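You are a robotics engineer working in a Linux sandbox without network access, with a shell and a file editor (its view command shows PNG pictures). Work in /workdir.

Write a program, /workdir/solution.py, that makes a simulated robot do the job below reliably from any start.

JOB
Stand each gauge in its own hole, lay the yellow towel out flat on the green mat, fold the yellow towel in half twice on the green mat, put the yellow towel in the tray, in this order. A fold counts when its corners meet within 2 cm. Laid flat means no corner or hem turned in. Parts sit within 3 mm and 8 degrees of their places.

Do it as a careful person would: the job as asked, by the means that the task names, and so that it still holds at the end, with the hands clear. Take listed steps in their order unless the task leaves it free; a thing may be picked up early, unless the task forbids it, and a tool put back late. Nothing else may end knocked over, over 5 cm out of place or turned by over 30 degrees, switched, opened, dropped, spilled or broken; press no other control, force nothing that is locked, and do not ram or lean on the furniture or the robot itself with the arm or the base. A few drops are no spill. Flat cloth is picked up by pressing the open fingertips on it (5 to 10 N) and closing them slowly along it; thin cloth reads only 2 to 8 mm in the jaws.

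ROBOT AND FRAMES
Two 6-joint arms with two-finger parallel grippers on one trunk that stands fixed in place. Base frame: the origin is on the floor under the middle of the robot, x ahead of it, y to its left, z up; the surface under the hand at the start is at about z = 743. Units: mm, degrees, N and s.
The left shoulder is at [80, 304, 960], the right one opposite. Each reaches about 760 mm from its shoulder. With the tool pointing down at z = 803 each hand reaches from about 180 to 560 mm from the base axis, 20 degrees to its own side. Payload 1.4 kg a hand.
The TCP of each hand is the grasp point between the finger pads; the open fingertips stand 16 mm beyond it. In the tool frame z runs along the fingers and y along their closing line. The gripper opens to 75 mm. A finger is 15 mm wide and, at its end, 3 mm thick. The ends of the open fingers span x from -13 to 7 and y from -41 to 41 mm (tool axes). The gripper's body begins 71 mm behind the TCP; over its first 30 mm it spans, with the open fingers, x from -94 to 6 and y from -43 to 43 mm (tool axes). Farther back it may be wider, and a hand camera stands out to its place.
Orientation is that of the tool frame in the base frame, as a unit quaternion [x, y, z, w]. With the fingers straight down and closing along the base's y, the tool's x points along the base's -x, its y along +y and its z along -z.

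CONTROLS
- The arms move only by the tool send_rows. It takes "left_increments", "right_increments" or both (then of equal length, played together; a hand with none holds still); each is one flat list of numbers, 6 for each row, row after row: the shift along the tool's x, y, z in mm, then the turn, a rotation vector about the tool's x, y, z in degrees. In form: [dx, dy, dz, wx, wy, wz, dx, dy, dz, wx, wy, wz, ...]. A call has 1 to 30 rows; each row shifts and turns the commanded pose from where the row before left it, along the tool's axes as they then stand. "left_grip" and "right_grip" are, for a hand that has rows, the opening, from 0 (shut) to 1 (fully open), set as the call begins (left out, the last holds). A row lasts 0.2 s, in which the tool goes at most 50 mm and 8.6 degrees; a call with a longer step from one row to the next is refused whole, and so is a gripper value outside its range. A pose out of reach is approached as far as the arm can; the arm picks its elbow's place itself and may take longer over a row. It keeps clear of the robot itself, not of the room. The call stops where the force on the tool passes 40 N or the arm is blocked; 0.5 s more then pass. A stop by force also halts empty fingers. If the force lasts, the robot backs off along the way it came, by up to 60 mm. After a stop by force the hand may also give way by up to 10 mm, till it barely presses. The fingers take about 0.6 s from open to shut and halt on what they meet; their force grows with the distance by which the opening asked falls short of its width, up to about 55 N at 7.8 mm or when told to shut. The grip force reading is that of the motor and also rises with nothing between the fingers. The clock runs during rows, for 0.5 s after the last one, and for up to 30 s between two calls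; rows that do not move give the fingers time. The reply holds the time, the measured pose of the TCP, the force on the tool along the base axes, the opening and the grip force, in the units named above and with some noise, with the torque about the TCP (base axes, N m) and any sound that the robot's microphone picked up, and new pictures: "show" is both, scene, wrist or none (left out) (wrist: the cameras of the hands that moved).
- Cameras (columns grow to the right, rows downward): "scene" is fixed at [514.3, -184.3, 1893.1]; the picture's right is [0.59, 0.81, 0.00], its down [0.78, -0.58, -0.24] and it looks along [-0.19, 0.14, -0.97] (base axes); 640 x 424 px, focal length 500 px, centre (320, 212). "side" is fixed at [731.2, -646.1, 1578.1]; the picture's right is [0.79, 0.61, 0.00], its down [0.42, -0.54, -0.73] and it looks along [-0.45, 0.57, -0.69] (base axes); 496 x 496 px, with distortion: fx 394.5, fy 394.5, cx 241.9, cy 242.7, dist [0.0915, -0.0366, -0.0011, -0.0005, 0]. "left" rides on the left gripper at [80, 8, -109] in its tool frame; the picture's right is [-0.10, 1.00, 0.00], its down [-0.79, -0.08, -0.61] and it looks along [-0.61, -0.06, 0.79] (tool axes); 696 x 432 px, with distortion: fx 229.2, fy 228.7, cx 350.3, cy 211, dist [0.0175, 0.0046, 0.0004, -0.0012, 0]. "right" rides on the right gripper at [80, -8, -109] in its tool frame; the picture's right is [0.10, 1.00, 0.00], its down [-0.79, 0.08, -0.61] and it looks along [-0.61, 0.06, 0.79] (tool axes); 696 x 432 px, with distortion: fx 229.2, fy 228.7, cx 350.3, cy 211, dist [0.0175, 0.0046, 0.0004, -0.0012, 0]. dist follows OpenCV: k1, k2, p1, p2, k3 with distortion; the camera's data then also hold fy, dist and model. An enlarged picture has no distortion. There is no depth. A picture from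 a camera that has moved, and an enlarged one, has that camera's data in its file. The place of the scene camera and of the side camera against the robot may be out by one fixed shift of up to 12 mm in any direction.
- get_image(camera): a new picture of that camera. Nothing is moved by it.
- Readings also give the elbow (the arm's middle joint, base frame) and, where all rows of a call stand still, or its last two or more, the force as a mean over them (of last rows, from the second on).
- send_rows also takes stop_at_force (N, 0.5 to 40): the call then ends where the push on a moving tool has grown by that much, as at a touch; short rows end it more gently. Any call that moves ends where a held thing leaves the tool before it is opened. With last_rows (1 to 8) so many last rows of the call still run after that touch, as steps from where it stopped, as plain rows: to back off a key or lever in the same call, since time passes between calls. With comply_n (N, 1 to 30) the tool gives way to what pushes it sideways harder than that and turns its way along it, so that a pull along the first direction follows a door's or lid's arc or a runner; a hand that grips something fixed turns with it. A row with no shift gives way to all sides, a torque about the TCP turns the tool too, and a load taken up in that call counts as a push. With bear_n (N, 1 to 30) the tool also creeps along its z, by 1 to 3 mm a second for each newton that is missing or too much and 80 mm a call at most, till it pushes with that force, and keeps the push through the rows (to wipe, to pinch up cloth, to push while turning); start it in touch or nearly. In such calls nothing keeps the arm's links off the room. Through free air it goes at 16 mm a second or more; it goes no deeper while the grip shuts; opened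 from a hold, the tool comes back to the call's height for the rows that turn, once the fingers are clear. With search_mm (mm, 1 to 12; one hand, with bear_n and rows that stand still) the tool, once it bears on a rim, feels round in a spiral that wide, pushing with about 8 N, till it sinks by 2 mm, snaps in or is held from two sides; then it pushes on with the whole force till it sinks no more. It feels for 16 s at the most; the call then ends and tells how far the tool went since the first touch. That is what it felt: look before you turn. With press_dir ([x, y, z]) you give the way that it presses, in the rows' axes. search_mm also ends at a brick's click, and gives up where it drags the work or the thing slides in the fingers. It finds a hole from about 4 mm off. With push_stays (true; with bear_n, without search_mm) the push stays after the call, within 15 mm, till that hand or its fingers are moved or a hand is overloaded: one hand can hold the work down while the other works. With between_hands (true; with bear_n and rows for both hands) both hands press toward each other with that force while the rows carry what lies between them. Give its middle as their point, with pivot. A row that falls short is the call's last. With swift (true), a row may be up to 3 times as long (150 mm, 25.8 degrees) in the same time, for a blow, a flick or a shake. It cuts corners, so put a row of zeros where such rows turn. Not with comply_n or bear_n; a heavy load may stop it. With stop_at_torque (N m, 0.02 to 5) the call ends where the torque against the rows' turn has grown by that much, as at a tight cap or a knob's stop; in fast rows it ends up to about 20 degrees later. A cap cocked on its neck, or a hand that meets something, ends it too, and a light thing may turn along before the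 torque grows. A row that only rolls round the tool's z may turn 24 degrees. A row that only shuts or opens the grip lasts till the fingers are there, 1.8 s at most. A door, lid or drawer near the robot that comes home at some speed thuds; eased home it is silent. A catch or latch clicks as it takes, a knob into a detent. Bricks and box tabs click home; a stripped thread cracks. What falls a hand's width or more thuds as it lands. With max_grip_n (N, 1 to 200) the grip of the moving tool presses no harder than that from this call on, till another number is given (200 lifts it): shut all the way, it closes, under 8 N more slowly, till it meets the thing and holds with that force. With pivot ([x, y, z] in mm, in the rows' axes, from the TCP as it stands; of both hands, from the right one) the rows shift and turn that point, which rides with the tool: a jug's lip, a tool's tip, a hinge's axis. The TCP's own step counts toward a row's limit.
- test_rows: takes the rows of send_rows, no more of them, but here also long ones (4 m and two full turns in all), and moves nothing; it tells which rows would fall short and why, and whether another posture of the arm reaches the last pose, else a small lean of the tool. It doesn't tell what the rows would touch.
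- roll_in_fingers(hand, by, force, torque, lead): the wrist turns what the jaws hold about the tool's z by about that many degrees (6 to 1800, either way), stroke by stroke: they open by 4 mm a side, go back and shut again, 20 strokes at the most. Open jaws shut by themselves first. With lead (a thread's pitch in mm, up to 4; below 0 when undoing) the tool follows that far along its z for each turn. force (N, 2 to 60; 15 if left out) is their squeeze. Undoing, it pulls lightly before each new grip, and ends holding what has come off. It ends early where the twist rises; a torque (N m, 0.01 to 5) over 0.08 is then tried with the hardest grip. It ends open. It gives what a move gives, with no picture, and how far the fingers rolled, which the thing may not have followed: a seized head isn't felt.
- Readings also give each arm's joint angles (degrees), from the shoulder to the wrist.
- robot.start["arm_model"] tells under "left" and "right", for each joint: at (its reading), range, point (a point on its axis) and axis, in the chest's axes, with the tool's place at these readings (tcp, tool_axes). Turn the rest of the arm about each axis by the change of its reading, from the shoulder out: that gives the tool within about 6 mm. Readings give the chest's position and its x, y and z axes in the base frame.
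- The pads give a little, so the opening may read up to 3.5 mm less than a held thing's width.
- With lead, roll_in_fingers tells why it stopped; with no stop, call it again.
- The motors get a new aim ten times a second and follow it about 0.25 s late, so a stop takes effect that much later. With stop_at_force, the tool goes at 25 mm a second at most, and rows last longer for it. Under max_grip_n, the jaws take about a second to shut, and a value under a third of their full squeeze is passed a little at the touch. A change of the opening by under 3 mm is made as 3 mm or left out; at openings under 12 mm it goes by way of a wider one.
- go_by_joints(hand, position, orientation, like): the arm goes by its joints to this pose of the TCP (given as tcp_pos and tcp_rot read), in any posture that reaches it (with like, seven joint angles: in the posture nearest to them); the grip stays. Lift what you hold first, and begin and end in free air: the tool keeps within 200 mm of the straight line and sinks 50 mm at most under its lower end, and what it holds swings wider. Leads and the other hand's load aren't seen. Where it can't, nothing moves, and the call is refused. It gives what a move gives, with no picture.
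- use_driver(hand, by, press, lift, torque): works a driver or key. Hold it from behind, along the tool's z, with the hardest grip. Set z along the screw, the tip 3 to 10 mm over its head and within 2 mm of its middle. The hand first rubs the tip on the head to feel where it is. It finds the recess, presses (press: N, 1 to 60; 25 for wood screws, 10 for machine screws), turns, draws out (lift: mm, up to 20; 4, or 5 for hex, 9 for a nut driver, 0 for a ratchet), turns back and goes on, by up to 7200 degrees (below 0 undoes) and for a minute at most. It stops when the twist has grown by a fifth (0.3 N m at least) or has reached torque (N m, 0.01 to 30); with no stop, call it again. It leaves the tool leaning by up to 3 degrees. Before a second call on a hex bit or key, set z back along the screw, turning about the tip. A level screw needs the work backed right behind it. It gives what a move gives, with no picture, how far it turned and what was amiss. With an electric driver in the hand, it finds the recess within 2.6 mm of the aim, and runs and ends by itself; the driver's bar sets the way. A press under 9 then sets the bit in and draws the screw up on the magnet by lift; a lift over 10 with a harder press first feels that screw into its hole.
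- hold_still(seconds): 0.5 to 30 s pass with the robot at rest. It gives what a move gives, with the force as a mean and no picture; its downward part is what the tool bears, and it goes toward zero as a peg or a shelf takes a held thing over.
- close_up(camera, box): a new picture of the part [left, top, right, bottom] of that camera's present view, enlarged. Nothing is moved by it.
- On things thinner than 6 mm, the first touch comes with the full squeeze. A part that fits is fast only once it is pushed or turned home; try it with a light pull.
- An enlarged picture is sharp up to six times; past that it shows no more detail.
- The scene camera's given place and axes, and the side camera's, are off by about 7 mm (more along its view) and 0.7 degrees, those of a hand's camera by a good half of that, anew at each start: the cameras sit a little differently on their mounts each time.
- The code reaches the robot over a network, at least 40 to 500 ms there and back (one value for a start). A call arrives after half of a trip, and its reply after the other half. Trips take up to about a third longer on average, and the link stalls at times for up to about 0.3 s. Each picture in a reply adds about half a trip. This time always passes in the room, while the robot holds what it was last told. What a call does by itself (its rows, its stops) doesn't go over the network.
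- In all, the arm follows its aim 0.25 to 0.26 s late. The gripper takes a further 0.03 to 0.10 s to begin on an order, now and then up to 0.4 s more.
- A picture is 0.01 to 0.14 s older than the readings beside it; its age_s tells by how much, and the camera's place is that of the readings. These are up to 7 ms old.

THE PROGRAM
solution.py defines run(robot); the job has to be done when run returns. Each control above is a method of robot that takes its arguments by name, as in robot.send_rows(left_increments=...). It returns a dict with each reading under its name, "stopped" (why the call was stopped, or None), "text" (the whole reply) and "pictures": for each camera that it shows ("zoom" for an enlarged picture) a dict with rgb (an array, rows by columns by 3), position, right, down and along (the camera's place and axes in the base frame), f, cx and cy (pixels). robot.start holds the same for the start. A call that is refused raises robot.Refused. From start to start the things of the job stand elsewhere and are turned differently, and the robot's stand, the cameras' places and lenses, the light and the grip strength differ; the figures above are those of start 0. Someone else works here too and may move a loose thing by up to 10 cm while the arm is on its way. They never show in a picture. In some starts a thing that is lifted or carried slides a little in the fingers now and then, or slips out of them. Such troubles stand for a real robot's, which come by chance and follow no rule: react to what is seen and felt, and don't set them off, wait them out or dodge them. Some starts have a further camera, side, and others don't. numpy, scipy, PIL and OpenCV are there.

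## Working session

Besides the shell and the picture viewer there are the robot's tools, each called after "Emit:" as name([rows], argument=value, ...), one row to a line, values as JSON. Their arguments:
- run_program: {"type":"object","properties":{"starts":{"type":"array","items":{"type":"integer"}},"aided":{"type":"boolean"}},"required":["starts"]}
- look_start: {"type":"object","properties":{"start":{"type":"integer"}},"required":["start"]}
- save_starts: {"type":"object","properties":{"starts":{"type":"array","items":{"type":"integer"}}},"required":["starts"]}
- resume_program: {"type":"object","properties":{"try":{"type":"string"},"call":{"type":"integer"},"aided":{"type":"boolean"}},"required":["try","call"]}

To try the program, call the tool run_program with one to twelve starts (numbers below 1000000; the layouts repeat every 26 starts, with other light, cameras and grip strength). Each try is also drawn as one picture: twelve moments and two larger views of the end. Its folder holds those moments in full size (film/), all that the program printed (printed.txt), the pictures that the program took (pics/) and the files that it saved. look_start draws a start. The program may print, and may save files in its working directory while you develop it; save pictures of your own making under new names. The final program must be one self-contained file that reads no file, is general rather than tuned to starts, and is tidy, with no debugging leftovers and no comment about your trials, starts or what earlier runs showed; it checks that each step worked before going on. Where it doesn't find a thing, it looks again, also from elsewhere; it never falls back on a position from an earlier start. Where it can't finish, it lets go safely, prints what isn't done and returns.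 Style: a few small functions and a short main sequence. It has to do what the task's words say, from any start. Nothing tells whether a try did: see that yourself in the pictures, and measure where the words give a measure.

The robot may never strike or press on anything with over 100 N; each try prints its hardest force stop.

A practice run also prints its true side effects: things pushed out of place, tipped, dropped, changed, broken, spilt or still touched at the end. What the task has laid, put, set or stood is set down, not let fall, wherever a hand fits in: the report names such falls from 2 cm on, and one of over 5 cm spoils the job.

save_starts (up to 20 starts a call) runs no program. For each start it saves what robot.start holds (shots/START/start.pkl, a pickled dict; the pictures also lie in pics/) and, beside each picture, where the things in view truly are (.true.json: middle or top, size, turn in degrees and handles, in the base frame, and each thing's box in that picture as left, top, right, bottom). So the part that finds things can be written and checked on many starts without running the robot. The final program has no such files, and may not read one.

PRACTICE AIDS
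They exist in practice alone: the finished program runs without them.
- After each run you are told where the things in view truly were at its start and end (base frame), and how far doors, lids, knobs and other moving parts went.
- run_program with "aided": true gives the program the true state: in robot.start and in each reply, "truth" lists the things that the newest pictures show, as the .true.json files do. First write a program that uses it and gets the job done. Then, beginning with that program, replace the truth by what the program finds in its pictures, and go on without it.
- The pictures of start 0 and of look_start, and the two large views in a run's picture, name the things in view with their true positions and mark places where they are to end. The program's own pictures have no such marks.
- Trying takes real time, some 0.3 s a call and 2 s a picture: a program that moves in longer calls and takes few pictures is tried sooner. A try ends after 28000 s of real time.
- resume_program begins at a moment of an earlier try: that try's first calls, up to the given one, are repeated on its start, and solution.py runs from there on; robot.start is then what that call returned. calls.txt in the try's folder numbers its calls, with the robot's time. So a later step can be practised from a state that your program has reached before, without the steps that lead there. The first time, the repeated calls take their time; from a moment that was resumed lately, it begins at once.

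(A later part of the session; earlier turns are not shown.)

```bash
cd /workdir; cat src/h_hold.py
```

```text
# ---------------------------------------------------------------- handling cloth

TIP = np.array([3.0, 0.0, 16.0])
OPENING, BEYOND_HEM, SQUEEZE = 44.0, 6.0, 20.0  # of a pinch: the jaws' opening, the outer finger's place, the force


def tip(arm):
    return apply(arm.pose, TIP)


def tip_pose(p, yaw, tilt, roll=0.0):
    return tool(p, yaw, tilt) @ frame(R=rot(x=roll)) @ frame(-TIP)


def holding(arm, p, yaw, least=0):
    """The pose with the fingertips at p and the least tilt that the arm takes with ease."""
    return max((tip_pose(p, yaw, tilt) for tilt in range(least, 95, 5)), key=lambda T: min(arm.margin(T), 7))


def limbs(arm, T):
    """Balls that cover the hand and the forearm at this pose."""
    q, wrist = arm.joints(T), apply(T, WRIST_IN_TOOL)
    elbow = arm.base + np.r_[(SHOULDER_OUT + UPPER_ARM * toward(q[1])[1]) * toward(q[0]), UPPER_ARM * toward(q[1])[0]]
    joint = apply(frame(wrist, rot(z=q[0]) @ rot(y=q[1] + q[2] + q[3] - 180)), WRIST_DROP * UP)
    forearm = [np.r_[joint + t * (elbow - joint), 78] for t in np.linspace(0, 1, 6)]
    return np.vstack([np.c_[apply(T, HAND[:, :3]), HAND[:, 3]], forearm])


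def apart(poses):
    """The least gap between the two arms."""
    a, b = [limbs(arm, T) for arm, T in poses.items()]
    return (dist(a[:, None, :3], b[:, :3]) - a[:, None, 3] - b[:, 3]).min()


def carried(T, way, ahead, up, lean=0.0):
    """The pose with the fingertips moved on that way and up, and the hand leaning ahead of them."""
    p = apply(T, TIP)
    return frame(p + level(ahead * way, up), rot(*level(lean * normal(way), 0))) @ frame(-p) @ T


def reach_pose(rig, arm, p, yaw, roll=0.0, then=()):
    """The pose, with its worth, in which the fingertips best get to p on the mat and are then carried on."""
    def option(tilt):
        T = tip_pose(level(p, MAT_Z), yaw, tilt, roll)
        poses = [T, shifted(T, 40 * UP)] + [carried(T, *step) for step in then]
        worth = min(arm.margin(*poses) - 2, 6)
        return (worth if worth < -6 else min(worth, *(clearance(U, rig.things) - 8 for U in poses))) - tilt / 10, T

    return max(map(option, range(0, 60, 5)), key=first)


def pinch_poses(rig, arm, hem, inward, opening=OPENING, then=(), stiff=12):
    """Poses for a pinch at the hem, the outer finger a little lower and beyond it; each with its worth."""
    p, options = hem + (opening / 2 - BEYOND_HEM) * inward, []
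    for way, turn in product((1, -1), (0, 15, -15, 30, -30)):
        worth, T = reach_pose(rig, arm, p, heading(inward) + 90 * way + turn, 3.0 * way, then)
        options.append((worth - abs(turn) / stiff, T, way))
    return [option for option in options if option[0] > -6]


def hover(rig, towel, poses, opening):
    """Brings the open fingertips close over the cloth, and makes sure that it is still there."""
    rig.swing({arm: above(arm, T, T[2, 3] + 85) for arm, T in poses.items()}, grips=dict.fromkeys(poses, opening), rest=1)
    rig.move({arm: [shifted(T, 20 * UP)] for arm, T in poses.items()}, 100, rest=1)
    if towel is not None and towel.has_moved(rig):
        raise Moved("the towel is no longer where it was seen")


def press(rig, poses, force):
    """Sets the fingertips on the mat, or on the cloth that lies there."""
    rig.move({arm: [shifted(T, 8 * UP)] for arm, T in poses.items()}, 40, rest=1)
    for load, depth in ((0.5, 0), (force / 2, 1), (force, 2)):
        for arm in poses:
            arm.load = -load
        rig.move({arm: [shifted(T, -depth * UP)] for arm, T in poses.items()}, 15, pressing=True, rest=0)


def has_cloth(arm):
    return 0.5 < arm.width < 30


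def pinch(rig, poses):
    """Gathers the cloth into the jaws. Gives where the fingertips touched down."""
    press(rig, poses, 7.0)
    touched = {arm: tip(arm)[:2] for arm in poses}
    rig.grip(dict.fromkeys(poses, 0), 8, max_grip_n=SQUEEZE)
    for arm in poses:
        arm.load = 0.0
        OUT(' pinch', arm.name, arm.width, touched[arm] - apply(poses[arm], TIP)[:2], tip(arm) - apply(poses[arm], TIP), 'tilt', int(np.degrees(np.arccos(-poses[arm][2, 2]))))
    if not all(map(has_cloth, poses)):
        raise Failed("the fingers missed the towel")
    return touched


def see_hem(rig, arm, p, outward):
    """How far beyond p the hand's camera sees the towel end; 0 if it can't tell."""
    ahead, aside = np.arange(-30, 30, 0.5), np.array(sorted(range(-60, 61, 4), key=abs))
    points = level(p + ahead[:, None] * outward + aside[:, None, None] * normal(outward), CLOTH_Z)
    view = rig.look(arm.name, points.reshape(-1, 3))
    colours, pixels = Colours(view.rgb), view.pixels(points)
    cloth, mat = [sample(mask * 1.0, pixels) > 0.5 for mask in (colours.yellow, colours.green)]
    ends = cloth[:, :-7] & ~cloth[:, 1:-6] & mat[:, 7:] & view.shows(pixels[:, 7:])
    found = [ahead[np.flatnonzero(line)[-1]] for line in ends if line.any()][:10]
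    KEEP('hem', view); OUT('  hem', arm.name, np.array(found))
    return np.median(found) if len(found) > 3 else 0.0


def pinch_hems(rig, towel, poses, inward, opening):
    """Pinches the hems where the hands' cameras see them. Gives the poses, and how much cloth each hand took."""
    hover(rig, towel, poses, opening)
    hems = {arm: apply(T, TIP)[:2] - (opening / 2 - BEYOND_HEM) * inward for arm, T in poses.items()}
    off = {arm: see_hem(rig, arm, hems[arm], -inward) for arm in poses}
    poses = {arm: carried(T, inward, -off[arm], 0) for arm, T in poses.items()}
    touched = pinch(rig, poses)
    for a in poses: tipview(rig, a, 'fold', r=70)
    return poses, {arm: (touched[arm] - hems[arm]) @ inward + off[arm] + opening / 2 for arm in poses}


def lift(rig, arms, by, speed=120):
    for arm in arms:
        arm.load = 0.0
    rig.move({arm: [above(arm, arm.pose, arm.at[2] + by)] for arm in arms}, speed, rest=0)


def release(rig, arms):
    rig.grip(dict.fromkeys(arms, 40), 2)
    lift(rig, arms, 70)


def put_down(rig):
    """After any trouble: lowers onto the mat whatever cloth is still held, and takes the hands off it."""
    for arm in rig.arms:
        arm.load = 0.0
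    holders = [arm for arm in rig.arms if has_cloth(arm) and tip(arm)[2] > MAT_Z + 50]
    if len(holders) == 1:
        rig.swing({arm: parked(arm) for arm in rig.arms if arm not in holders})
        trail_by_one(rig, holders[0])
    elif holders:
        lay_by_two(rig, 1)
    elif any(tip(arm)[2] < MAT_Z + 70 for arm in rig.arms):
        release(rig, [arm for arm in rig.arms if tip(arm)[2] < MAT_Z + 70])


def slide(rig, towel, a, b):
    """Presses a fingertip on the cloth at a and slides it to b."""
    options = [(worth - dist(a, arm.base[:2]) / 50, arm, T) for arm in rig.arms for turn in (0, 45, -45, 90, -90)
               for worth, T in [reach_pose(rig, arm, a, arm.bearing(a) + turn, then=[(b - a, 1, 0)])]]
    _, arm, T = max(options, key=first)
    rig.swing({other: parked(other) for other in rig.arms if other is not arm}, rest=0)
    hover(rig, towel, {arm: T}, 10)
    press(rig, {arm: T}, 4.0)
    goal, lag = shifted(T, level(tip(arm)[:2] + b - 2 * a, -2)), level(min(dist(a, b), 12) * unit(b - a), 0)
    for _ in range(3):
        rig.move({arm: [shifted(goal, lag)]}, 60, pressing=True)
        left = (apply(goal, TIP) - tip(arm))[:2]
        if left @ unit(b - a) < 3:
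            break
        lag = lag + level(left, 0)
    OUT(' slide', arm.name, b - a, left)
    lift(rig, [arm], 50)


# ---------------------------------------------------------------- laying the towel out

def work_place(rig):
    """Where the middle of the near hem is to lie: on the mat, and within easy reach for the folds."""
    aside = 60 if rig.mat[1] > 20 else -60
    return max(rig.mat[0] - MAT_HALF + 12, 285), np.clip(aside, rig.mat[1] - 30, rig.mat[1] + 30)


def pair_worth(towel, a, b):
    """How likely two corners are to be the ends of one edge, a long one being worth more."""
    span = dist(a.at, b.at)
    length, bend = min(towel.edge(a, b), towel.edge(b, a))
    plain = np.clip((45 - bend) / 20, 0, 1)
    long = 3.5 * np.exp(-((span - LONG + 20) / 40) ** 2) + 2 * plain * np.exp(-((length - LONG + 15) / 40) ** 2)
    short = 2.5 * plain * np.exp(-((length - SHORT + 10) / 35) ** 2) * (towel.open < 0.75)
    return np.clip([a.worth, b.worth], -2, 2).sum() + max(long, short) + span / 200 - 5 * (span > LONG + 25)


def both_at(rig, x, y, z, span, turn):
    return {arm: holding(arm, (x, y + arm.side * span / 2, z), -turn * arm.side, 25 * (turn > 0)) for arm in rig.arms}


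def both_along(rig, points):
    poses = [both_at(rig, *point) for point in points]
    return {arm: [pose[arm] for pose in poses] for arm in rig.arms}


def lifted(rig, span, way):
    """Where the hands hold the towel up for stretching: x, y, z, their distance, and how far they are turned in."""
    return 400, work_place(rig)[1] / 2, 1000, max(span - 10, 200), 40 if way > 0 else 10


def passes(start, end):
    """Whether the arms keep clear of each other when they swing from these poses to those."""
    joints = {arm: (arm.joints(start[arm]), arm.joints(end[arm])) for arm in start}
    return all(apart({arm: arm.true_pose(a + t * (b - a), arm.errors) for arm, (a, b) in joints.items()}) > 20
               for t in np.linspace(0, 1, 8))


def plan_pair(rig, towel, poses):
    """The best two corners to take: their worth, the hands' poses, and the way to trail the towel (1 is away)."""
    options = []
    for a, b in permutations(towel.corners, 2):
        worth, span = pair_worth(towel, a, b), dist(a.at, b.at) - 50
        way = -1 if span > 270 and cross(b.at - a.at, towel.middle - a.at) > 0 else 1
        for (ease, A, left_way), (also, B, right_way) in product(poses[rig.left, a], poses[rig.right, b]):
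            ease, also = ease - 2 * (left_way < 0), also - 2 * (right_way > 0)
            options.append((worth + min(ease, also) / 4 + (ease + also) / 16, {rig.left: A, rig.right: B}, way, span))
    for worth, both, way, span in sorted(options, key=first, reverse=True):
        if worth < 0 or apart(both) > 20 and passes(both, both_at(rig, *lifted(rig, span, way))):
            return worth, both, way
    return -np.inf, None, 1


def stretch(rig, way):
    """Lifts the towel and draws the hands apart till it holds them back. Gives their distance then."""
    x, y, z, span, turn = lifted(rig, dist(tip(rig.left), tip(rig.right)), way)
    rig.swing(both_at(rig, x, y, z, span, turn), degrees=6, pressing=True)
    for span in np.arange(span + 20, 480, 25):
        rig.move(both_along(rig, [(x, y, z, span, turn)]), 80, pressing=True, rest=1)
        reached = dist(tip(rig.left), tip(rig.right))
        if span - reached > 14:
            break
    return max(reached - 4, 195)


def lay_by_two(rig, way):
    """Stretches the towel between the hands and lays it down, trailing it over the mat."""
    (near, y), span = work_place(rig), stretch(rig, way)
    hang = np.interp(span, (230, 310, 370, 410), (LONG, SHORT, SHORT, 230)) - 27
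    way = 1 if hang > 300 else way
    y = np.clip(0, rig.mat[1] - 90, rig.mat[1] + 90) if hang > 300 else rig.mat[1] if span > 380 else y
    start, end = (near - 25, min(near + hang, 625)) if way > 0 else (near + hang + 55, near + 27)
    OUT(' LAY', span, hang, way, y)
    rig.swing(both_at(rig, start, y, MAT_Z + hang + 35, span, 45 * (way > 0)), degrees=6, pressing=True)
    points = [(start + t * (end - start), y, MAT_Z + max((1 - 1.08 * t) * hang + 15, 14), span, 45 * way * max(way, t))
              for t in np.linspace(0.1, 1, 10)]
    rig.move(both_along(rig, points), 130, pressing=True)
    OUT(' laid', [tip(a) for a in rig.arms], [a.width for a in rig.arms])
    for a in rig.arms: tipview(rig, a, r=60)
    release(rig, rig.arms)


def trail_by_one(rig, arm):
    """Lets the towel hang from one hand and lays it down across the mat."""
    x, y = max(rig.mat[0] - MAT_HALF + 130, 380), np.clip(0, rig.mat[1] - 45, rig.mat[1] + 45)
    route = [(x, y - arm.side * (170 - 370 * t), 1180 - min(t * 450, 420)) for t in np.linspace(0, 1, 10)]
    route = [holding(arm, p, arm.bearing(p)) for p in route]
    rig.swing({arm: route[0]}, degrees=6)
    rig.move({arm: route[1:]}, 150)
    release(rig, [arm])


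def spread_out(rig, towel, tried):
    """Lays the towel down anew: by two corners if such show, else by one, else by any part of its outline."""
    for corner in towel.corners:
        corner.worth -= 2 * sum(dist(corner.at, p) < 20 for p in tried)
    poses = {(arm, corner): pinch_poses(rig, arm, corner.at, corner.inward) for arm in rig.arms for corner in towel.corners}
    worth, both, way = plan_pair(rig, towel, poses)
    OUT('PAIR', worth, both and [TRUE_CORNER(T) for T in both.values()], way, 'corners', [(TRUE_CORNER(frame(level(c.at, 0))), round(c.worth, 1)) for c in towel.corners])
    if worth < PAIR_LEAST:
        options = [(min(corner.worth, 2) + ease / 4, arm, T) for (arm, corner), some in poses.items() for ease, T, _ in some]
        options += [(ease / 4 - 5, arm, T) for arm in rig.arms for p in towel.rim[::120]
                    for ease, T, _ in pinch_poses(rig, arm, p, unit(towel.middle - p))]
        if not options:
            raise Failed("the towel is out of reach")
        both = dict([max(options, key=first)[1:]])
        OUT('ONE', [TRUE_CORNER(T) for T in both.values()])
    spots = [apply(T, TIP)[:2] for T in both.values()]
    try:
        hover(rig, towel, both, OPENING)
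        pinch(rig, both)
        lift(rig, both, 45, 80)
    except Failed:
        tried += [min(towel.corners, key=lambda corner: dist(corner.at, p)).at for p in spots if towel.corners]
        raise
    if len(both) == 2:
        lay_by_two(rig, way)
    else:
        trail_by_one(rig, *both)


def in_place(rig, sheet):
    """Whether the towel lies on the mat, its long hems across, and near enough to be folded."""
    near, y = work_place(rig)
    on_mat = np.abs(sheet.corners - rig.mat[:2]).max() < MAT_HALF + 3
    return on_mat and abs(sheet.yaw) < 15 and -35 < sheet.middle[0] - near - SHORT / 2 < 30 and abs(sheet.middle[1] - y) < 70


def smooth(rig, towel):
    """Unrolls the corners that are tucked under, and draws out those that fall short."""
    for _ in range(2):
        sheet = Sheet(towel, (SHORT, LONG)); SHEET(sheet)
        tucked = np.flatnonzero(sheet.blunt > 9)
        for k in tucked:
            start = sheet.tips[k] - 45 * sheet.outward[k]
            slide(rig, towel, start, start - (15 + 2 * sheet.blunt[k]) * sheet.outward[k])
            towel = None
        if towel is None:
            towel = see_towel(rig)
            sheet = Sheet(towel, (SHORT, LONG)); SHEET(sheet)
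        for k in np.flatnonzero(sheet.short > 9):
            slide(rig, towel, sheet.tips[k] - 22 * sheet.outward[k], sheet.corners[k] - 20 * sheet.outward[k])
            towel = None
        if towel is None:
            towel = see_towel(rig)
        if is_flat(towel):
            break
    return towel


def is_flat(towel):
    sheet = Sheet(towel, (SHORT, LONG))
    return towel.open > 0.96 and sheet.short.max() < 16 and sheet.off.min() > -14


def lay_flat(rig):
    tried = []
    for _ in range(LAYS):
        try:
            towel = see_towel(rig)
            sheet = Sheet(towel, (SHORT, LONG))
            if towel.open > 0.9: SHEET(sheet)
            if towel.open > 0.92 and in_place(rig, sheet) and sheet.blunt.max() < 40:
                towel = smooth(rig, towel)
                if is_flat(towel) and in_place(rig, Sheet(towel, (SHORT, LONG))):
                    SHEET(Sheet(towel, (SHORT, LONG))); OUT('FLAT')
                    return towel
            spread_out(rig, towel, tried)
        except Failed as trouble:
            OUT('TROUBLE', str(trouble)[:80])
            put_down(rig)
    raise Failed("the towel would not lie flat")


# ---------------------------------------------------------------- folding, and the tray

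def fold_path(start, end):
    """An arc of the fingertips, as (ahead, up, lean), from where the cloth leaves the inner finger to its end."""
    radius, turns = (end - start) / 2, np.radians(np.linspace(20, 180, 12))
    return [(start + radius * (1 - np.cos(t)), max(0.8 * radius * np.sin(t), LOW), LEAN * t / np.pi) for t in turns]


def plan_fold(rig, towel, spots, way, opening):
    """For the hem behind the given spots to be laid on the hem ahead: the worth, the hands' poses, and the aims."""
    options, aims = {}, {arm: towel.hem(p, way) for arm, p in spots.items()}
    for arm, p in spots.items():
        hem = towel.hem(p, -way)
        path = fold_path(opening / 2, dist(hem, aims[arm]) - 1.5 * opening + 2 * BEYOND_HEM)
        options[arm] = pinch_poses(rig, arm, hem, way, opening, [(way, *path[k]) for k in (5, 11)], 6)
    plans = [(min(map(first, plan)) + sum(map(first, plan)) / 4, {arm: T for arm, (_, T, _) in zip(spots, plan)})
             for plan in product(*options.values())]
    clear = [plan for plan in plans if len(spots) == 1 or apart(plan[1]) > 20]
    return max(clear, key=first, default=(-np.inf, None)) + (aims, way, opening)


def fold(rig, towel, plans):
    """Carries a hem over in an arc, lets it go just above the other, and strokes it down. Gives the way it went."""
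    worth, poses, aims, way, opening = max(plans, key=first)
    if poses is None:
        raise Failed("the hem is out of reach")
    OUT('FOLD', worth, way, [(arm.name, int(heading(-T[:, 0]))) for arm, T in poses.items()])
    poses, taken = pinch_hems(rig, towel, poses, way, opening)
    TRUTH(rig, 'pinched')
    if len(poses) == 2:
        poses = {arm: shifted(T, (0, TAUT * arm.side, 0)) for arm, T in poses.items()}
    ends = {arm: (aims[arm] - apply(T, TIP)[:2]) @ way - taken[arm] for arm, T in poses.items()}
    rig.move({arm: [carried(T, way, *step) for step in [(0, 15)] + fold_path(opening / 2, ends[arm] - 20)[:10]]
              for arm, T in poses.items()}, 100)
    seen = {arm: see_hem(rig, arm, aims[arm], way) for arm in poses}
    ends = {arm: ends[arm] + seen[arm] + EXTRA[len(poses)] for arm in poses}
    rig.move({arm: [carried(T, way, ends[arm] - 10, LOW + 5, LEAN), carried(T, way, ends[arm], LOW, LEAN)] for arm, T in poses.items()}, 40)
    TRUTH(rig, 'carried'); OUT(' tips', [(tip(a), tip(a) - apply(carried(T, way, ends[a], LOW), TIP), round(float(taken[a]), 1), float(seen[a]), a.width) for a, T in poses.items()])
    for a in poses: tipview(rig, a, 'fold', r=90)
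    rig.grip(dict.fromkeys(poses, 24), 2)
    rig.move({arm: [carried(T, way, ends[arm] + opening + ahead, LOW + up, LEAN / 2) for ahead, up in ((5, 0), (10, 60))]
              for arm, T in poses.items()}, 60, rest=0)
    return way


def fold_twice(rig, towel):
    sheet = Sheet(towel, (SHORT, LONG))
    spots = {arm: sheet.middle + arm.side * (LONG / 2 - INBOARD) * sheet.axes[1] for arm in rig.arms}
    fold(rig, towel, [plan_fold(rig, towel, spots, -sheet.axes[0], OPENING)])
    towel = see_towel(rig)
    sheet = Sheet(towel, (SHORT / 2, LONG)); SHEET(sheet); OUT('FOLD1', MEET())
    way = fold(rig, towel, [plan_fold(rig, towel, {arm: sheet.middle - ASIDE * sheet.axes[0]}, side * sheet.axes[1], DEEP) for arm in rig.arms for side in (1, -1)])
    towel = see_towel(rig)
    SHEET(Sheet(towel, (SHORT / 2, LONG / 2))); OUT('FOLD2', MEET())
    return towel, way


def see_tray(rig):
    for camera in list(rig.fixed) + ["right"]:
        view = rig.look(camera); KEEP('tray', view)
        tray = find_tray(rig, view)
        if tray is not None:
            return tray
    raise Failed("the tray was not found")


def put_in_tray(rig, towel, way):
    """Takes the folded towel by its last fold, lets it hang and lays it lengthwise into the tray."""
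    arm, sheet, hang = rig.right, Sheet(towel, (SHORT / 2, LONG / 2)), LONG / 2 - DEEP + 11
    inward = -sheet.axes[1] * np.sign(sheet.axes[1] @ way)
    options = pinch_poses(rig, arm, towel.hem(sheet.middle - ASIDE * sheet.axes[0], -inward), inward, DEEP, stiff=4)
    _, T, side = max(options, key=first)
    pinch_hems(rig, towel, {arm: T}, inward, DEEP)
    rig.move({arm: [shifted(T, level(ahead * inward, up)) for ahead, up in ((0, 15), (40, 90), (110, 160), (hang, hang + 70))]}, 120)
    TRUTH(rig, 'hanging')
    tipview(rig, arm, 'fold', r=90)
    tray = see_tray(rig)
    path = [(-116, hang + 70), (-116, hang + 2), (-96, hang - 14), (0, 72), (hang - 100, 18)]
    plans = []
    for turn, tilt, roll in product((0, 180), range(0, 40, 10), (0, 10, -10, 20, -20)):
        poses = [tray @ flat(0, 0, turn) @ tip_pose((x, 0, TRAY_FLOOR + z), 180 + 90 * side, tilt, roll) for x, z in path]
        plans.append((min(arm.margin(*poses), 8) - tilt / 10 - abs(roll) / 5, poses, turn))
    worth, poses, turn = max(plans, key=first)
    OUT('TRAY', worth, turn, side, arm.width)
    rig.swing({arm: poses[0]}, degrees=4)
    rig.move({arm: poses[1:2]}, 60, rest=3)
    TRUTH(rig, 'over'); side_look(rig, tray[:2, 3], 200)
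    rig.move({arm: poses[2:]}, 80)
    TRUTH(rig, 'laid'); side_look(rig, tray[:2, 3], 60)
    rig.grip({arm: 30}, 2)
    rig.move({arm: [carried(poses[-1], toward(heading(tray[:, 0]) + turn), ahead, up) for ahead, up in ((40, 4), (48, 70))]}, 60, rest=0)
    towel = see_towel(rig)
    SHEET(Sheet(towel, (LONG / 2, SHORT / 2))); OUT('END', MEET(), 'in tray', apply(inv(tray), level(towel.rim, 0)).min(0), apply(inv(tray), level(towel.rim, 0)).max(0))
```

```bash
cd /workdir; cat src/b_calib.py src/c_plan.py src/g_see.py
```

```text
# ---------------------------------------------------------------- calibration

FINGERTIPS = np.array([[5.0, 39.8, 15.3], [5.0, -39.8, 15.3]])
USUAL_ERRORS = np.array([0.5, 0.5, 0.5, 2.5, 2, 2, 15, 15, 15, 3, 3, 4, 0.25, 0.25, 0.25])
STATIONS = ((400, 210, 960, -35, 15), (520, 160, 910, -35, 35), (440, 240, 930, -95, 5), (340, 170, 950, -75, 0),
            (300, 230, 980, 10, 0))


def mat_border(view):
    """Rays to the points where the mat's green meets the bare table."""
    c = Colours(view.rgb)
    parts = blobs(c.green, 400)
    if not parts:
        return np.zeros((0, 3))
    green = np.any(parts, axis=0)
    smooth = cv2.GaussianBlur(green.astype(np.float32), (0, 0), 2.5)
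    points = np.argwhere(green & ~ndimage.binary_erosion(green))[::3, ::-1].astype(float)
    normals = -unit(np.stack([sample(g, points) for g in np.gradient(smooth)[::-1]], -1))
    points, _ = find_edges(c.greenness, points, normals, 2)
    beyond = points + 5 * normals
    bare = (sample(c.light, beyond) > 0.9 * sample(c.light, points - 5 * normals)) & (sample(c.warmth, beyond) < 0.04)
    return view.rays(points[bare & view.shows(beyond, 3)])


def border_errors(rays, camera, mat):
    """By what angle, in thousandths, each ray passes the edge of the mat nearest to it."""
    T = inv(flat(*mat)) @ camera
    eye, rays = T[:3, 3], rays @ T[:3, :3].T
    hits = eye + rays * ((MAT_Z - eye[2]) / np.minimum(rays[:, 2], -1e-3))[:, None]
    out = np.eye(3)[np.abs(hits[:, :2]).argmax(1)] * np.sign(hits)
    edge = out * MAT_HALF + np.where(out @ eye > MAT_HALF, TABLE_Z, MAT_Z)[:, None] * UP
    return 1000 * (unit(np.cross(edge - eye, np.cross(UP, out))) * rays).sum(1)


def robust_fit(errors, x, scales):
    for scale in scales:
        x = least_squares(errors, x, loss="cauchy", f_scale=scale, max_nfev=15).x
    return x


def rough_mat(view):
    parts = blobs(Colours(view.rgb).green, 300)
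    if not parts:
        raise Failed("the green mat is not in view")
    points = np.vstack([view.on_level(outline(part), MAT_Z)[:, :2] for part in parts])
    points = points[dist(points, np.median(points, axis=0)) < 3 * MAT_HALF]
    (x, y), _, angle = cv2.minAreaRect(points.astype(np.float32))
    return np.array([x, y, (angle + 45) % 90 - 45])


def cameras_over_mat(views, mat):
    """From the mat's edges, for each view of one camera: its pose in the mat's frame, and the weights of its parts."""
    def errors_of(view):
        rays = mat_border(view)
        return lambda x: np.r_[border_errors(rays, view.read @ twist(x), mat), x[:3] / 30, x[3:] / 6]

    fits = [errors_of(view) for view in views]
    usual = np.median([robust_fit(errors, np.zeros(6), (100, 30)) for errors in fits], axis=0)
    for view, errors in zip(views, fits):
        fit = least_squares(errors, robust_fit(errors, usual, (25, 8)), loss="cauchy", f_scale=1.5)
        spread = 2 * np.linalg.inv(fit.jac.T @ fit.jac) + np.diag([1, 1, 1, 0.04, 0.04, 0.04])
        sound = len(fit.fun) > 60 and np.mean(np.abs(fit.fun) < 3) > 0.8 and dist(fit.x[:3], usual[:3]) < 25
        yield inv(flat(*mat)) @ view.read @ twist(fit.x), np.linalg.cholesky(np.linalg.inv(spread)).T * sound


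def fingertip_pixels(views, mount):
    """The ends of the open fingers: they alone stay dark in all the pictures of a hand's camera."""
    light = np.max([Colours(view.rgb, 0.5).light for view in views], axis=0)
    tips = []
    for u, v in views[0].pixels(FINGERTIPS, mount).astype(int):
        patch = cv2.resize(light[v - 24:v + 30, u - 22:u + 22], None, fx=4, fy=4, interpolation=cv2.INTER_CUBIC)
        dark = patch < (np.percentile(patch, 5) + np.percentile(patch[:100], 12)) / 2
        points = np.argwhere(blobs(dark, 1)[0])[:, ::-1]
        top = points[:, 1].min()
        tips.append((np.array([points[points[:, 1] < top + 8, 0].mean(), top]) - 1.5) / 4 + [u - 22, v - 24])
    return np.array(tips)


def fit_arms(arms, views, mat):
    """The errors of both arms and the place of the mat that best explain what the hand cameras saw."""
    seen = {arm: [(view.q, *found) for view, found in zip(views[arm], cameras_over_mat(views[arm], mat))]
            for arm in arms}
    tips = {arm: fingertip_pixels(views[arm], arm.mount) for arm in arms}

    def arm_errors(arm, x, mat):
        each = []
        for q, pose, weights in seen[arm]:
            off = inv(flat(*mat) @ pose) @ arm.true_camera(q, x)
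            each.append(weights @ np.r_[off[:3, 3], rotvec(off[:3, :3])])
        fingers = views[arm][0].pixels(FINGERTIPS, arm.mount @ twist(x[9:])) - tips[arm]
        ahead = tool(np.r_[arm.base[:2] + [330, 0], 850])
        drift = arm.true_pose(arm.solve(ahead), x)[:3, 3] - ahead[:3, 3]
        return np.r_[np.concatenate(each), fingers.ravel() / 0.4, drift / 5, x / USUAL_ERRORS]

    def errors(x):
        return np.concatenate([arm_errors(arm, x[15 * k:15 * k + 15], x[30:]) for k, arm in enumerate(arms)])

    x = robust_fit(errors, np.r_[np.zeros(30), mat], (50, 10, 2))
    DEBUG('calib', x[30:], np.sqrt(np.mean(errors(x) ** 2)), *[sum(w.any() for _, _, w in seen[a]) for a in arms])
    if min(sum(weights.any() for _, _, weights in seen[arm]) for arm in arms) < 3:
        raise Failed("the hand cameras can't make out the edges of the mat")
    return x[:30].reshape(2, 15), x[30:]


def calibrate(rig):
    """Finds the mat, and from views of its edges how the arms and cameras truly stand."""
    mat = rough_mat(rig.plain["scene"])
    views = {arm: [] for arm in rig.arms}
    for x, y, z, yaw, tilt in STATIONS:
        rig.swing({arm: tool((x, mat[1] + arm.side * y, z), arm.side * yaw, tilt) for arm in rig.arms},
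                  rest=4, grips=dict.fromkeys(rig.arms, 75))
        for arm in rig.arms:
            views[arm].append(rig.look(arm.name))
    (rig.left.errors, rig.right.errors), rig.mat = fit_arms(rig.arms, views, mat)
    rig.swing({arm: parked(arm) for arm in rig.arms})
    for camera in rig.fixed:
        view = rig.look(camera)
        rays = mat_border(view)

        def errors(x):
            return np.r_[border_errors(rays, view.read @ twist(x), rig.mat), x[:3] / 8, x[3:] / 0.6]

        x = robust_fit(errors, np.zeros(6), (40, 10, 2))
        rig.fixed[camera] = view.read @ twist(x)
        if np.median(np.abs(errors(x))) > 0.5: DEBUG(camera, x, np.median(np.abs(errors(x))), len(rays))


def parked(arm):
    """A pose that leaves the table free to be seen."""
    return tool((170, arm.side * 540, 1000), arm.side * 65, 5)


# ---------------------------------------------------------------- the block and the gauges

HOLES = {40: (-48, 25), 36: (2, 25), 32: (50, 25), 28: (-58, -24), 24: (-17, -24), 20: (22, -24), 16: (59, -24)}
BLOCK_HALF, BLOCK_TOP, HOLE_DEPTH = np.array([80.0, 53.0]), 770.0, 18.0
GAUGE_HEIGHT, STEEL_HEIGHT, HANDLE_RADIUS, GRIP_HEIGHT = 62.0, 23.0, 7.5, 52.0


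# ---------------------------------------------------------------- seeing the towel and the tray

LONG, SHORT, CLOTH_Z = 396.0, 276.0, MAT_Z + 1
TRAY_HALF, TRAY_FLOOR, TRAY_RIM = np.array([133.5, 103.5]), 744.0, 770.0


def normal(v):
    return np.stack([-v[..., 1], v[..., 0]], -1)


def cross(a, b):
    return (normal(a) * b).sum(-1)


def angle_between(a, b):
    return np.degrees(np.arctan2(cross(a, b), (a * b).sum(-1)))


def level(points, z):
    return np.concatenate([points, np.full(np.shape(points)[:-1] + (1,), z)], -1)


def fit_line(points):
    """A point of the line that best fits the points, its direction from the first to the last, and their scatter."""
    middle = points.mean(0)
    along = np.linalg.svd(points - middle, full_matrices=False)[2][0]
    return middle, along * np.sign(along @ (points[-1] - points[0]) + 1e-9), cross(along, points - middle).std()


def crossing(a, b):
    return a[0] + a[1] * cross(b[0] - a[0], b[1]) / (cross(a[1], b[1]) + 1e-9)


def towel_mask(rgb):
    colours = Colours(rgb)
    parts = blobs((colours.warmth > 0.1) & ~colours.red, 30)
    best = max(parts, key=lambda part: colours.yellow[part].sum(), default=None)
    return best if best is not None and colours.yellow[best].mean() > 0.3 else None


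class Corner:
    """A corner of the towel's outline, and how much it looks like one of the towel's own that lies flat."""

    def __init__(self, towel, index):
        self.index, rim = index, np.roll(towel.rim, -index, axis=0)
        lines = fit_line(rim[4:32]), fit_line(rim[-4:-32:-1])
        sides = [line[1] for line in lines]
        blunt = dist(crossing(*lines), rim[np.arange(-6, 7)]).min()
        self.at, self.inward = crossing(*lines) if blunt < 3 else rim[0], unit(sum(sides))
        near = [self.at + a * sides[0] + b * sides[1] for a in range(5, 50, 3) for b in range(5, 55 - a, 3)]
        shade, slope = towel.shading(np.array(near))
        flaws = abs(angle_between(*sides) - 90), blunt, max(line[2] for line in lines), shade.std(), slope.max()
        self.worth = 4 - np.minimum(np.multiply(flaws, (0.1, 0.5, 1.5, 10, 25)), 3).sum()


class Towel:
    """The towel's outline on the mat, anticlockwise in steps of a millimetre, with its shading and its corners."""

    def __init__(self, camera, view, mask):
        self.camera, self.view, rim = camera, view, view.on_level(outline(mask), CLOTH_Z)[:, :2]
        rim = ndimage.gaussian_filter1d(rim, 1.5, axis=0, mode="wrap")
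        area = cross(rim, np.roll(rim, -1, axis=0)).sum() / 2
        rim = rim[::int(np.sign(area))]
        length = np.r_[0, np.cumsum(dist(rim[1:], rim[:-1]))]
        self.rim = np.c_[[np.interp(np.arange(length[-1]), length, part) for part in rim.T]].T
        self.open = abs(area) / (LONG * SHORT)
        self.middle = view.on_level(np.argwhere(mask).mean(0)[::-1], CLOTH_Z)[0, :2]
        scale = view.f / dist(view.eye, level(self.middle, CLOTH_Z))
        self.shade = np.log(cv2.GaussianBlur(view.rgb[..., 0].astype(np.float32), (0, 0), 1.3 * scale) + 10)
        self.slope = np.hypot(*np.gradient(self.shade)) * scale
        bend = self.bend(14)
        peaks = np.flatnonzero((bend > 40) & (bend == ndimage.maximum_filter1d(bend, 31, mode="wrap")))
        self.corners = [Corner(self, index) for index in peaks]

    def bend(self, reach):
        return angle_between(self.rim - np.roll(self.rim, reach, axis=0), np.roll(self.rim, -reach, axis=0) - self.rim)

    def shading(self, points):
        pixels = self.view.pixels(level(points, CLOTH_Z))
        return sample(self.shade, pixels), sample(self.slope, pixels)

    def edge(self, a, b):
        """The length of the outline from one corner on to another, and its sharpest bend between them."""
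        length = (b.index - a.index) % len(self.rim)
        return length, np.abs(np.roll(self.bend(10), -a.index)[18:max(length - 18, 19)]).max()

    def hem(self, p, way):
        """Where the outline is met on going that way from a point within it."""
        ahead, aside = (self.rim - p) @ way, cross(way, self.rim - p)
        met = ahead[(ahead > 0) & (np.abs(aside) < 12)]
        if not len(met):
            raise Failed("the towel has lost its shape")
        return p + np.median(met) * way

    def has_moved(self, rig):
        """Whether cloth now shows outside the outline. The arms may hide some of it."""
        view = rig.look(self.camera, level(self.rim, CLOTH_Z), 30)
        before = np.zeros(view.rgb.shape[:2], np.uint8)
        cv2.fillPoly(before, [np.int32(view.pixels(level(self.rim, CLOTH_Z)))], 1)
        scale = view.f / dist(view.eye, level(self.middle, CLOTH_Z))
        outside = ndimage.distance_transform_edt(before == 0) > 5 * scale
        return (Colours(view.rgb).yellow & outside).sum() > 300 * scale ** 2


class Sheet:
    """The rectangle of a given size that best fits the towel's outline, and how far the outline falls short of it."""

    def __init__(self, towel, size):
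        def outside(x):
            return (np.abs(apply(inv(flat(*x)), level(towel.rim[::3], 0))[:, :2]) - half).max(1)

        half, signs = np.divide(size, 2), np.array([(-1, -1), (1, -1), (1, 1), (-1, 1)])
        middle, sides, angle = cv2.minAreaRect(towel.rim.astype(np.float32))
        angle = (angle + 90 * ((sides[0] > sides[1]) != (size[0] > size[1])) + 90) % 180 - 90
        x = robust_fit(lambda x: outside(x) * np.where(outside(x) > 0, 2, 1), np.r_[middle, angle], (10, 4))
        self.middle, self.yaw, self.off, self.axes = x[:2], x[2], outside(x), rot(z=x[2])[:2, :2].T
        self.corners, self.outward = self.middle + signs * half @ self.axes, unit(signs @ self.axes)
        ends = (towel.rim @ self.outward.T).argmax(0)
        self.tips = towel.rim[ends]
        self.short = ((self.corners - self.tips) * self.outward).sum(1)
        rims = [np.roll(towel.rim, -end, axis=0) for end in ends]
        self.blunt = np.array([dist(crossing(fit_line(rim[22:70]), fit_line(rim[-22:-70:-1])), rim).min() for rim in rims])


def see_towel(rig):
    """Parks the arms and looks at the towel."""
    rig.swing({arm: parked(arm) for arm in rig.arms})
    table = rectangle((MAT_HALF + 100, MAT_HALF + 260), MAT_Z) + np.r_[rig.mat[0], rig.mat[1] - 100, 0]
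    for camera in list(rig.fixed) * 2:
        view = rig.look(camera, table)
        mask = towel_mask(view.rgb)
        if mask is not None:
            view = rig.look(camera, view.on_level(outline(mask), CLOTH_Z))
            mask = towel_mask(view.rgb)
        if mask is not None:
            towel = Towel(camera, view, mask)
            KEEP('towel', view); TRUE_TOWEL(towel)
            return towel
    raise Failed("the towel was not found")


def find_tray(rig, view):
    """The pose of the tray, from the thin bright line of its rim; None if that doesn't show."""
    around, half, step = rig.mat[:2] + (-60, -400), 340, 2
    plan = view.from_above(np.log(Colours(view.rgb, 0.5).light + 10), around, half, TRAY_RIM, step)
    soft = cv2.GaussianBlur(plan, (0, 0), 1)
    ridge = np.clip((soft - cv2.morphologyEx(soft, cv2.MORPH_OPEN, np.ones((7, 7)))) / 0.1, 0, 1)
    options = []
    for yaw in range(-40, 41, 2):
        rim = np.zeros((181, 181), np.float32)
        cv2.polylines(rim, [np.int32(apply(flat(0, 0, yaw), rectangle(TRAY_HALF, 0))[:, :2] / step + 90.5)], True, 1)
        _, share, _, at = cv2.minMaxLoc(cv2.filter2D(ridge, -1, rim / rim.sum(), borderType=cv2.BORDER_CONSTANT))
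        options.append((share, flat(*(around - half + np.multiply(at, step)), yaw)))
    share, tray = max(options, key=first)
    OUT('tray', share, tray[:2, 3], heading(tray[:, 0]))
    return tray if share > 0.35 else None


def first(option):
    return option[0]
```

```bash
cd /workdir; cat show.py lays.py off.py t53.py res.sh; cat src/z3.py; tail -130 src/e_gauges.py
```

```text
from lib import *
use('a_core.py','dev.py')
from mont import mont
out,cols,w,tags,sl=sys.argv[1],int(sys.argv[2]),int(sys.argv[3]),sys.argv[4].split(','),sys.argv[5]
ims=[];lab=[]
for run in sys.argv[6:]:
    L=[(tag,t,th) for tag,t,th,T in LOAD('runs/'+run) if tag in tags]
    for tag,t,th in eval('L['+sl+']'):
        ims.append([v for v in th if isinstance(v,View)][0].rgb[:,:,::-1]);lab.append('%s %s %s %s'%(run[9:],tag,t,th[0] if isinstance(th[0],(int,str)) else ''))
cv2.imwrite(out,mont(ims,cols,w,lab))
import sys,re,glob
for r in sorted(glob.glob('runs/%s_*'%sys.argv[1]),key=lambda s:int(s.split('start')[1])):
    try: L=open(r+'/out.txt').read().splitlines()
    except: continue
    o=[]
    for l in L:
        w=l.split()[2:]
        if not w: continue
        if w[0]=='TOWEL': o.append('| %s'%w[1])
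        elif w[0]=='PAIR':
            m=re.search(r"\['(c\d:\d+)', '(c\d:\d+)'\] (-?1)",l); o.append('%s %s+%s'%(w[1],m[1],m[2]) if m else 'nopair')
        elif w[0]=='ONE': o.append('ONE'+w[1][2:-2])
        elif w[0]=='pinch': o.append('w%.0f'%float(w[2]))
        elif w[0]=='LAY': o.append('L%.0f%s'%(float(w[1]),'-' if w[3]=='-1' else ''))
        elif w[0]=='slide': o.append('s')
        elif w[0]=='TROUBLE': o.append('!'+'_'.join(w[-3:] if 'stopped' not in l else w[6:9]))
        elif w[0]=='FLAT': o.append('FLAT'); break
    print(r.split('start')[1],' '.join(o))
from lib import *
use('a_core.py','b_calib.py','c_plan.py','d_see.py','e_gauges.py','g_see.py','h_hold.py','dev.py','y0.py','y4.py')
def OUT(*a): pass
def rig_of(s):
    rig=pickle.load(open('/workdir/state/%d.pkl'%s,'rb'))
    R=Rig.__new__(Rig)
    def arm(d): a=Arm.__new__(Arm); a.__dict__.update(d); return a
    R.__dict__.update(rig['rest']); R.left,R.right=R.arms=[arm(d) for d in rig['arms']]
    R.things=[BEAM,(flat(R.mat[0]-85,R.mat[1]-385,0),TRAY_HALF,2,TRAY_RIM)]
    return R
def towels(run):
    for tag,t,th,T in LOAD('/workdir/runs/'+run):
        if tag=='towel':
            NOW['truth']=T; yield t,Towel('scene',th[0],towel_mask(th[0].rgb))
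exec(open('off.py').read())
rig=rig_of(0); t,towel=list(towels('048_start0'))[1]
print(TC())
poses = {(arm, c): pinch_poses(rig, arm, c.at, c.inward) for arm in rig.arms for c in towel.corners}
for c in towel.corners: print(c.at,round(c.worth,1),[[(round(float(w),1),int(heading(-T[:,0])),way) for w,T,way in sorted(poses[a,c],key=first)[::-1][:3]] for a in rig.arms])
for a,b in permutations(towel.corners,2):
    if 330<dist(a.at,b.at)<420 and poses[rig.left,a] and poses[rig.right,b]:
        span=dist(a.at,b.at)-50; way = -1 if span > 270 and cross(b.at - a.at, towel.middle - a.at) > 0 else 1
        print(a.at,b.at,pair_worth(towel,a,b),way,max((round(apart({rig.left:A,rig.right:B})),passes({rig.left:A,rig.right:B},both_at(rig,*lifted(rig,span,way)))) for (_,A,_),(_,B,_) in product(poses[rig.left,a],poses[rig.right,b])))
#!/bin/bash
for r in runs/$1_*; do echo -n "${r#*_}: "; grep -E "worth|RESULT|TROUBLE|aside|slid|DRAWN" $r/out.txt | awk '/worth/{t=$7" "$8} /RESULT/{printf "%s(%s):%.0f/%.0f l%s  ", $4,t,$6,$8,$10} /TROUBLE/{printf "TROUBLE@%s ", $1} /aside/{printf "aside "} /slid/{printf "slid? "} /DRAWN/{printf "drawn "}'; echo; done


def main(robot):
    rig = RIG(robot)
    try: stand_gauges(rig); DEBUG('DONE')
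    except Failed as e: DEBUG('FAILED', e)

def set_aside(rig, bench, size):
    arm = rig.left
    rig.move({arm: [above(arm, arm.pose, max(arm.at[2], 900))]}, 100)
    see_held(arm, rig.look("left", apply(arm.pose @ arm.held, column((0, 0), 25, 10, 72))), [])
    _, T = plan_aside(rig, bench, size, arm.held, list(free_places(rig, bench, size)))
    rig.swing({arm: above(arm, T, 900)})
    rig.move({arm: [shifted(T, 12 * UP)]}, 100)
    arm.load = -1.0
    rig.move({arm: [shifted(T, -5 * UP)]}, 15, pressing=True)
    OUT('aside', arm.at - T[:3, 3], (T @ arm.held)[:3, 2], tg(size) and (tg(size)['centre'], tg(size)['tilt']))
    let_go(rig)


def see_gauge_and_hole(rig, bench, size, search=False):
    """Places the block and the gauge in the hand from one picture. Tells whether the block was made out."""
    arm = rig.left
    view = rig.look("left", np.vstack([column(bench.hole(size), 55, BLOCK_TOP, BLOCK_TOP),
                                       apply(arm.pose @ arm.held, circle(12, 70))]))
    was = arm.held; gshare = see_held(arm, view, [])
    hiding = finger_bodies(arm) + [steel_body(G, other) for other, G in bench.others(size) + [(size, arm.pose @ arm.held)]
                                   if abs(G[2, 3] - BLOCK_TOP + HOLE_DEPTH) > 6 or other == size]
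    block, share = (search_block(view, bench.block[:2, 3], 14, [heading(bench.block[:, 0])], hiding) if search
                    else fit_block(view, bench.block, hiding))
    KEEP('both', size, view, block, arm.pose @ arm.held); OUT('  both', share, gshare, TRUE_BOTH(size, block, arm.pose @ arm.held, rig.left), 'moved', (inv(was) @ arm.held)[:3, 3])
    if share > 0.5:
        for other, G in bench.others(size):
            if bench.seated(other):
                bench.gauges[other] = block @ inv(bench.block) @ G
        bench.block = block
    return share > 0.5


def seat_gauge(rig, bench, size, yaw, way):
    """Sets the gauge's leading edge into its hole, feels it forward and stands it up. Tells whether it went in."""
    arm, ahead, weight = rig.left, way * np.r_[toward(yaw), 0], rig.left.load
    lean = 0.6 * np.degrees(np.arccos(size / (size + 1)))
    start, end = (-6 * ahead, 4 * ahead) if way > 0 else (-2 * ahead, 11 * ahead)

    def hand(offset, lean):
        axis = unit(bench.block[:3, 2] + np.tan(np.radians(lean)) * ahead)
        side = unit(np.cross(axis, ahead))
        G = frame(bench.hole(size) + offset, np.c_[np.cross(side, axis), side, axis])
        return G @ flat(0, 0, 90 * way - heading(arm.held[1])) @ inv(arm.held)

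    rig.move({arm: [hand(20 * UP - 12 * way * ahead, lean)]}, 100)
    see_gauge_and_hole(rig, bench, size)
    for k in range(4):
        T, foot = hand(start, lean), arm.held[:3, 3]
        hover = shifted(T, 4 * UP - 6 * unit(apply(T, foot) - apply(T, arm.mount[:3, 3])))
        off = apply(hover, foot) - apply(arm.pose, foot)
        if k and abs(off @ np.cross(UP, ahead)) < 1.5 and np.linalg.norm(off) < 4.5:
            break
        rig.move({arm: [hover]}, 40)
        see_gauge_and_hole(rig, bench, size)
    rig.move({arm: [hand(start, lean), hand(start - 5 * UP, lean)]}, 15, pressing=True, rest=0)
    rig.move({arm: [hand(end - 10 * UP, lean)]}, 5, wiggle=1.0, pressing=True, rest=0)
    arm.load = -1.5
    rig.move({arm: [hand(end / 3 - 14 * UP, lean / 3), hand(-22 * UP, 0)]}, 15, wiggle=1.0, pressing=True)
    arm.load = weight
    seen = see_gauge_and_hole(rig, bench, size)
    depth = (bench.hole(size) - apply(arm.pose, arm.held[:3, 3]))[2]
    OUT('RESULT', size, 'depth', depth, 'true', TRUE_DEPTH(size), 'looks', k)
    return depth > (11 if seen else 15)


def move_gauge(rig, bench, size, plan):
    """Brings one gauge into its hole."""
    arm = rig.left
    OUT('GAUGE', size)
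    take, seat, way = plan
    take_gauge(rig, bench, size, take)
    for _ in range(3):
        rig.swing({arm: above(arm, seat, 876)})
        if not see_gauge_and_hole(rig, bench, size, search=True):
            raise Failed("the block is no longer where it was seen")
        if seat_gauge(rig, bench, size, heading(seat[:, 1]) - 90, way):
            bench.gauges[size] = frame(bench.hole(size, HOLE_DEPTH))
            return let_go(rig)
        rig.move({arm: [above(arm, arm.pose, arm.at[2] + 25)]}, 50, rest=0)
    raise Failed(f"gauge {size} would not go into its hole")


def draw_block_nearer(rig, bench):
    """While the farthest hole is beyond easy reach, hooks the shut fingers into the middle hole and pulls a little."""
    arm, first = rig.left, bench.block[:3, 3]
    for _ in range(3):
        far = max((bench.hole(size, HOLE_DEPTH) for size in HOLES), key=lambda p: dist(p[:2], arm.base[:2]))
        left = 40 - dist(first, bench.block[:3, 3])
        if left < 6 or arm.margin(leaning(tool(far + GRIP_HEIGHT * UP, arm.bearing(far), 58), 1)) > 6:
            break
        back = -np.r_[toward(arm.bearing(far)), 0]
        T = arm.upright(bench.hole(36, -2) + 8 * back, arm.bearing(far), 35)
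        rig.swing({arm: above(arm, T, 860)}, grips={arm: 0})
        rig.move({arm: [shifted(T, 20 * UP)]}, 100)
        arm.load = -4.0
        rig.move({arm: [T, shifted(T, (left + 4) * back)]}, 30, pressing=True)
        arm.load = 0.0
        rig.move({arm: [shifted(T, left * back + z * UP) for z in (25, 90)]}, 60, rest=0)
        bench = survey(rig)
        OUT('DRAWN', first - bench.block[:3, 3])
    return bench


def stand_gauges(rig):
    """Stands each gauge in its hole, the farthest hole first, and looks the bench over again after any trouble."""
    arm, bench = rig.left, draw_block_nearer(rig, survey(rig))
    for _ in range(ROUNDS):
        loose = [size for size in bench.gauges if not bench.seated(size)]
        askew = [size for size in loose if not upright(bench.gauges[size]) or bench.gauges[size][2, 3] > TABLE_Z + 6]
        OUT('SURVEY', sorted(bench.gauges), 'loose', loose, 'askew', askew)
        if not loose and len(bench.gauges) == len(HOLES):
            return
        try:
            for size in askew[:1] or sorted(loose, key=lambda size: -dist(bench.hole(size)[:2], arm.base[:2])):
                plan = None if askew else plan_seating(arm, bench, size)
                if plan is None:
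                    take_gauge(rig, bench, size, plan_righting(rig, bench, size))
                    set_aside(rig, bench, size)
                    break
                move_gauge(rig, bench, size, plan)
        except Failed as trouble:
            DEBUG('TROUBLE', str(trouble)[:70]); OUT('TROUBLE', str(trouble)[:70], arm.width, tg(size) and (tg(size)['centre'], tg(size)['tilt']))
            KEEP('trouble', size, rig.look('left'))
            if arm.held is not None and arm.width > 9:
                set_aside(rig, bench, size)
            else:
                let_go(rig)
        bench = survey(rig)
    raise Failed("not all the gauges stand in their holes")
```

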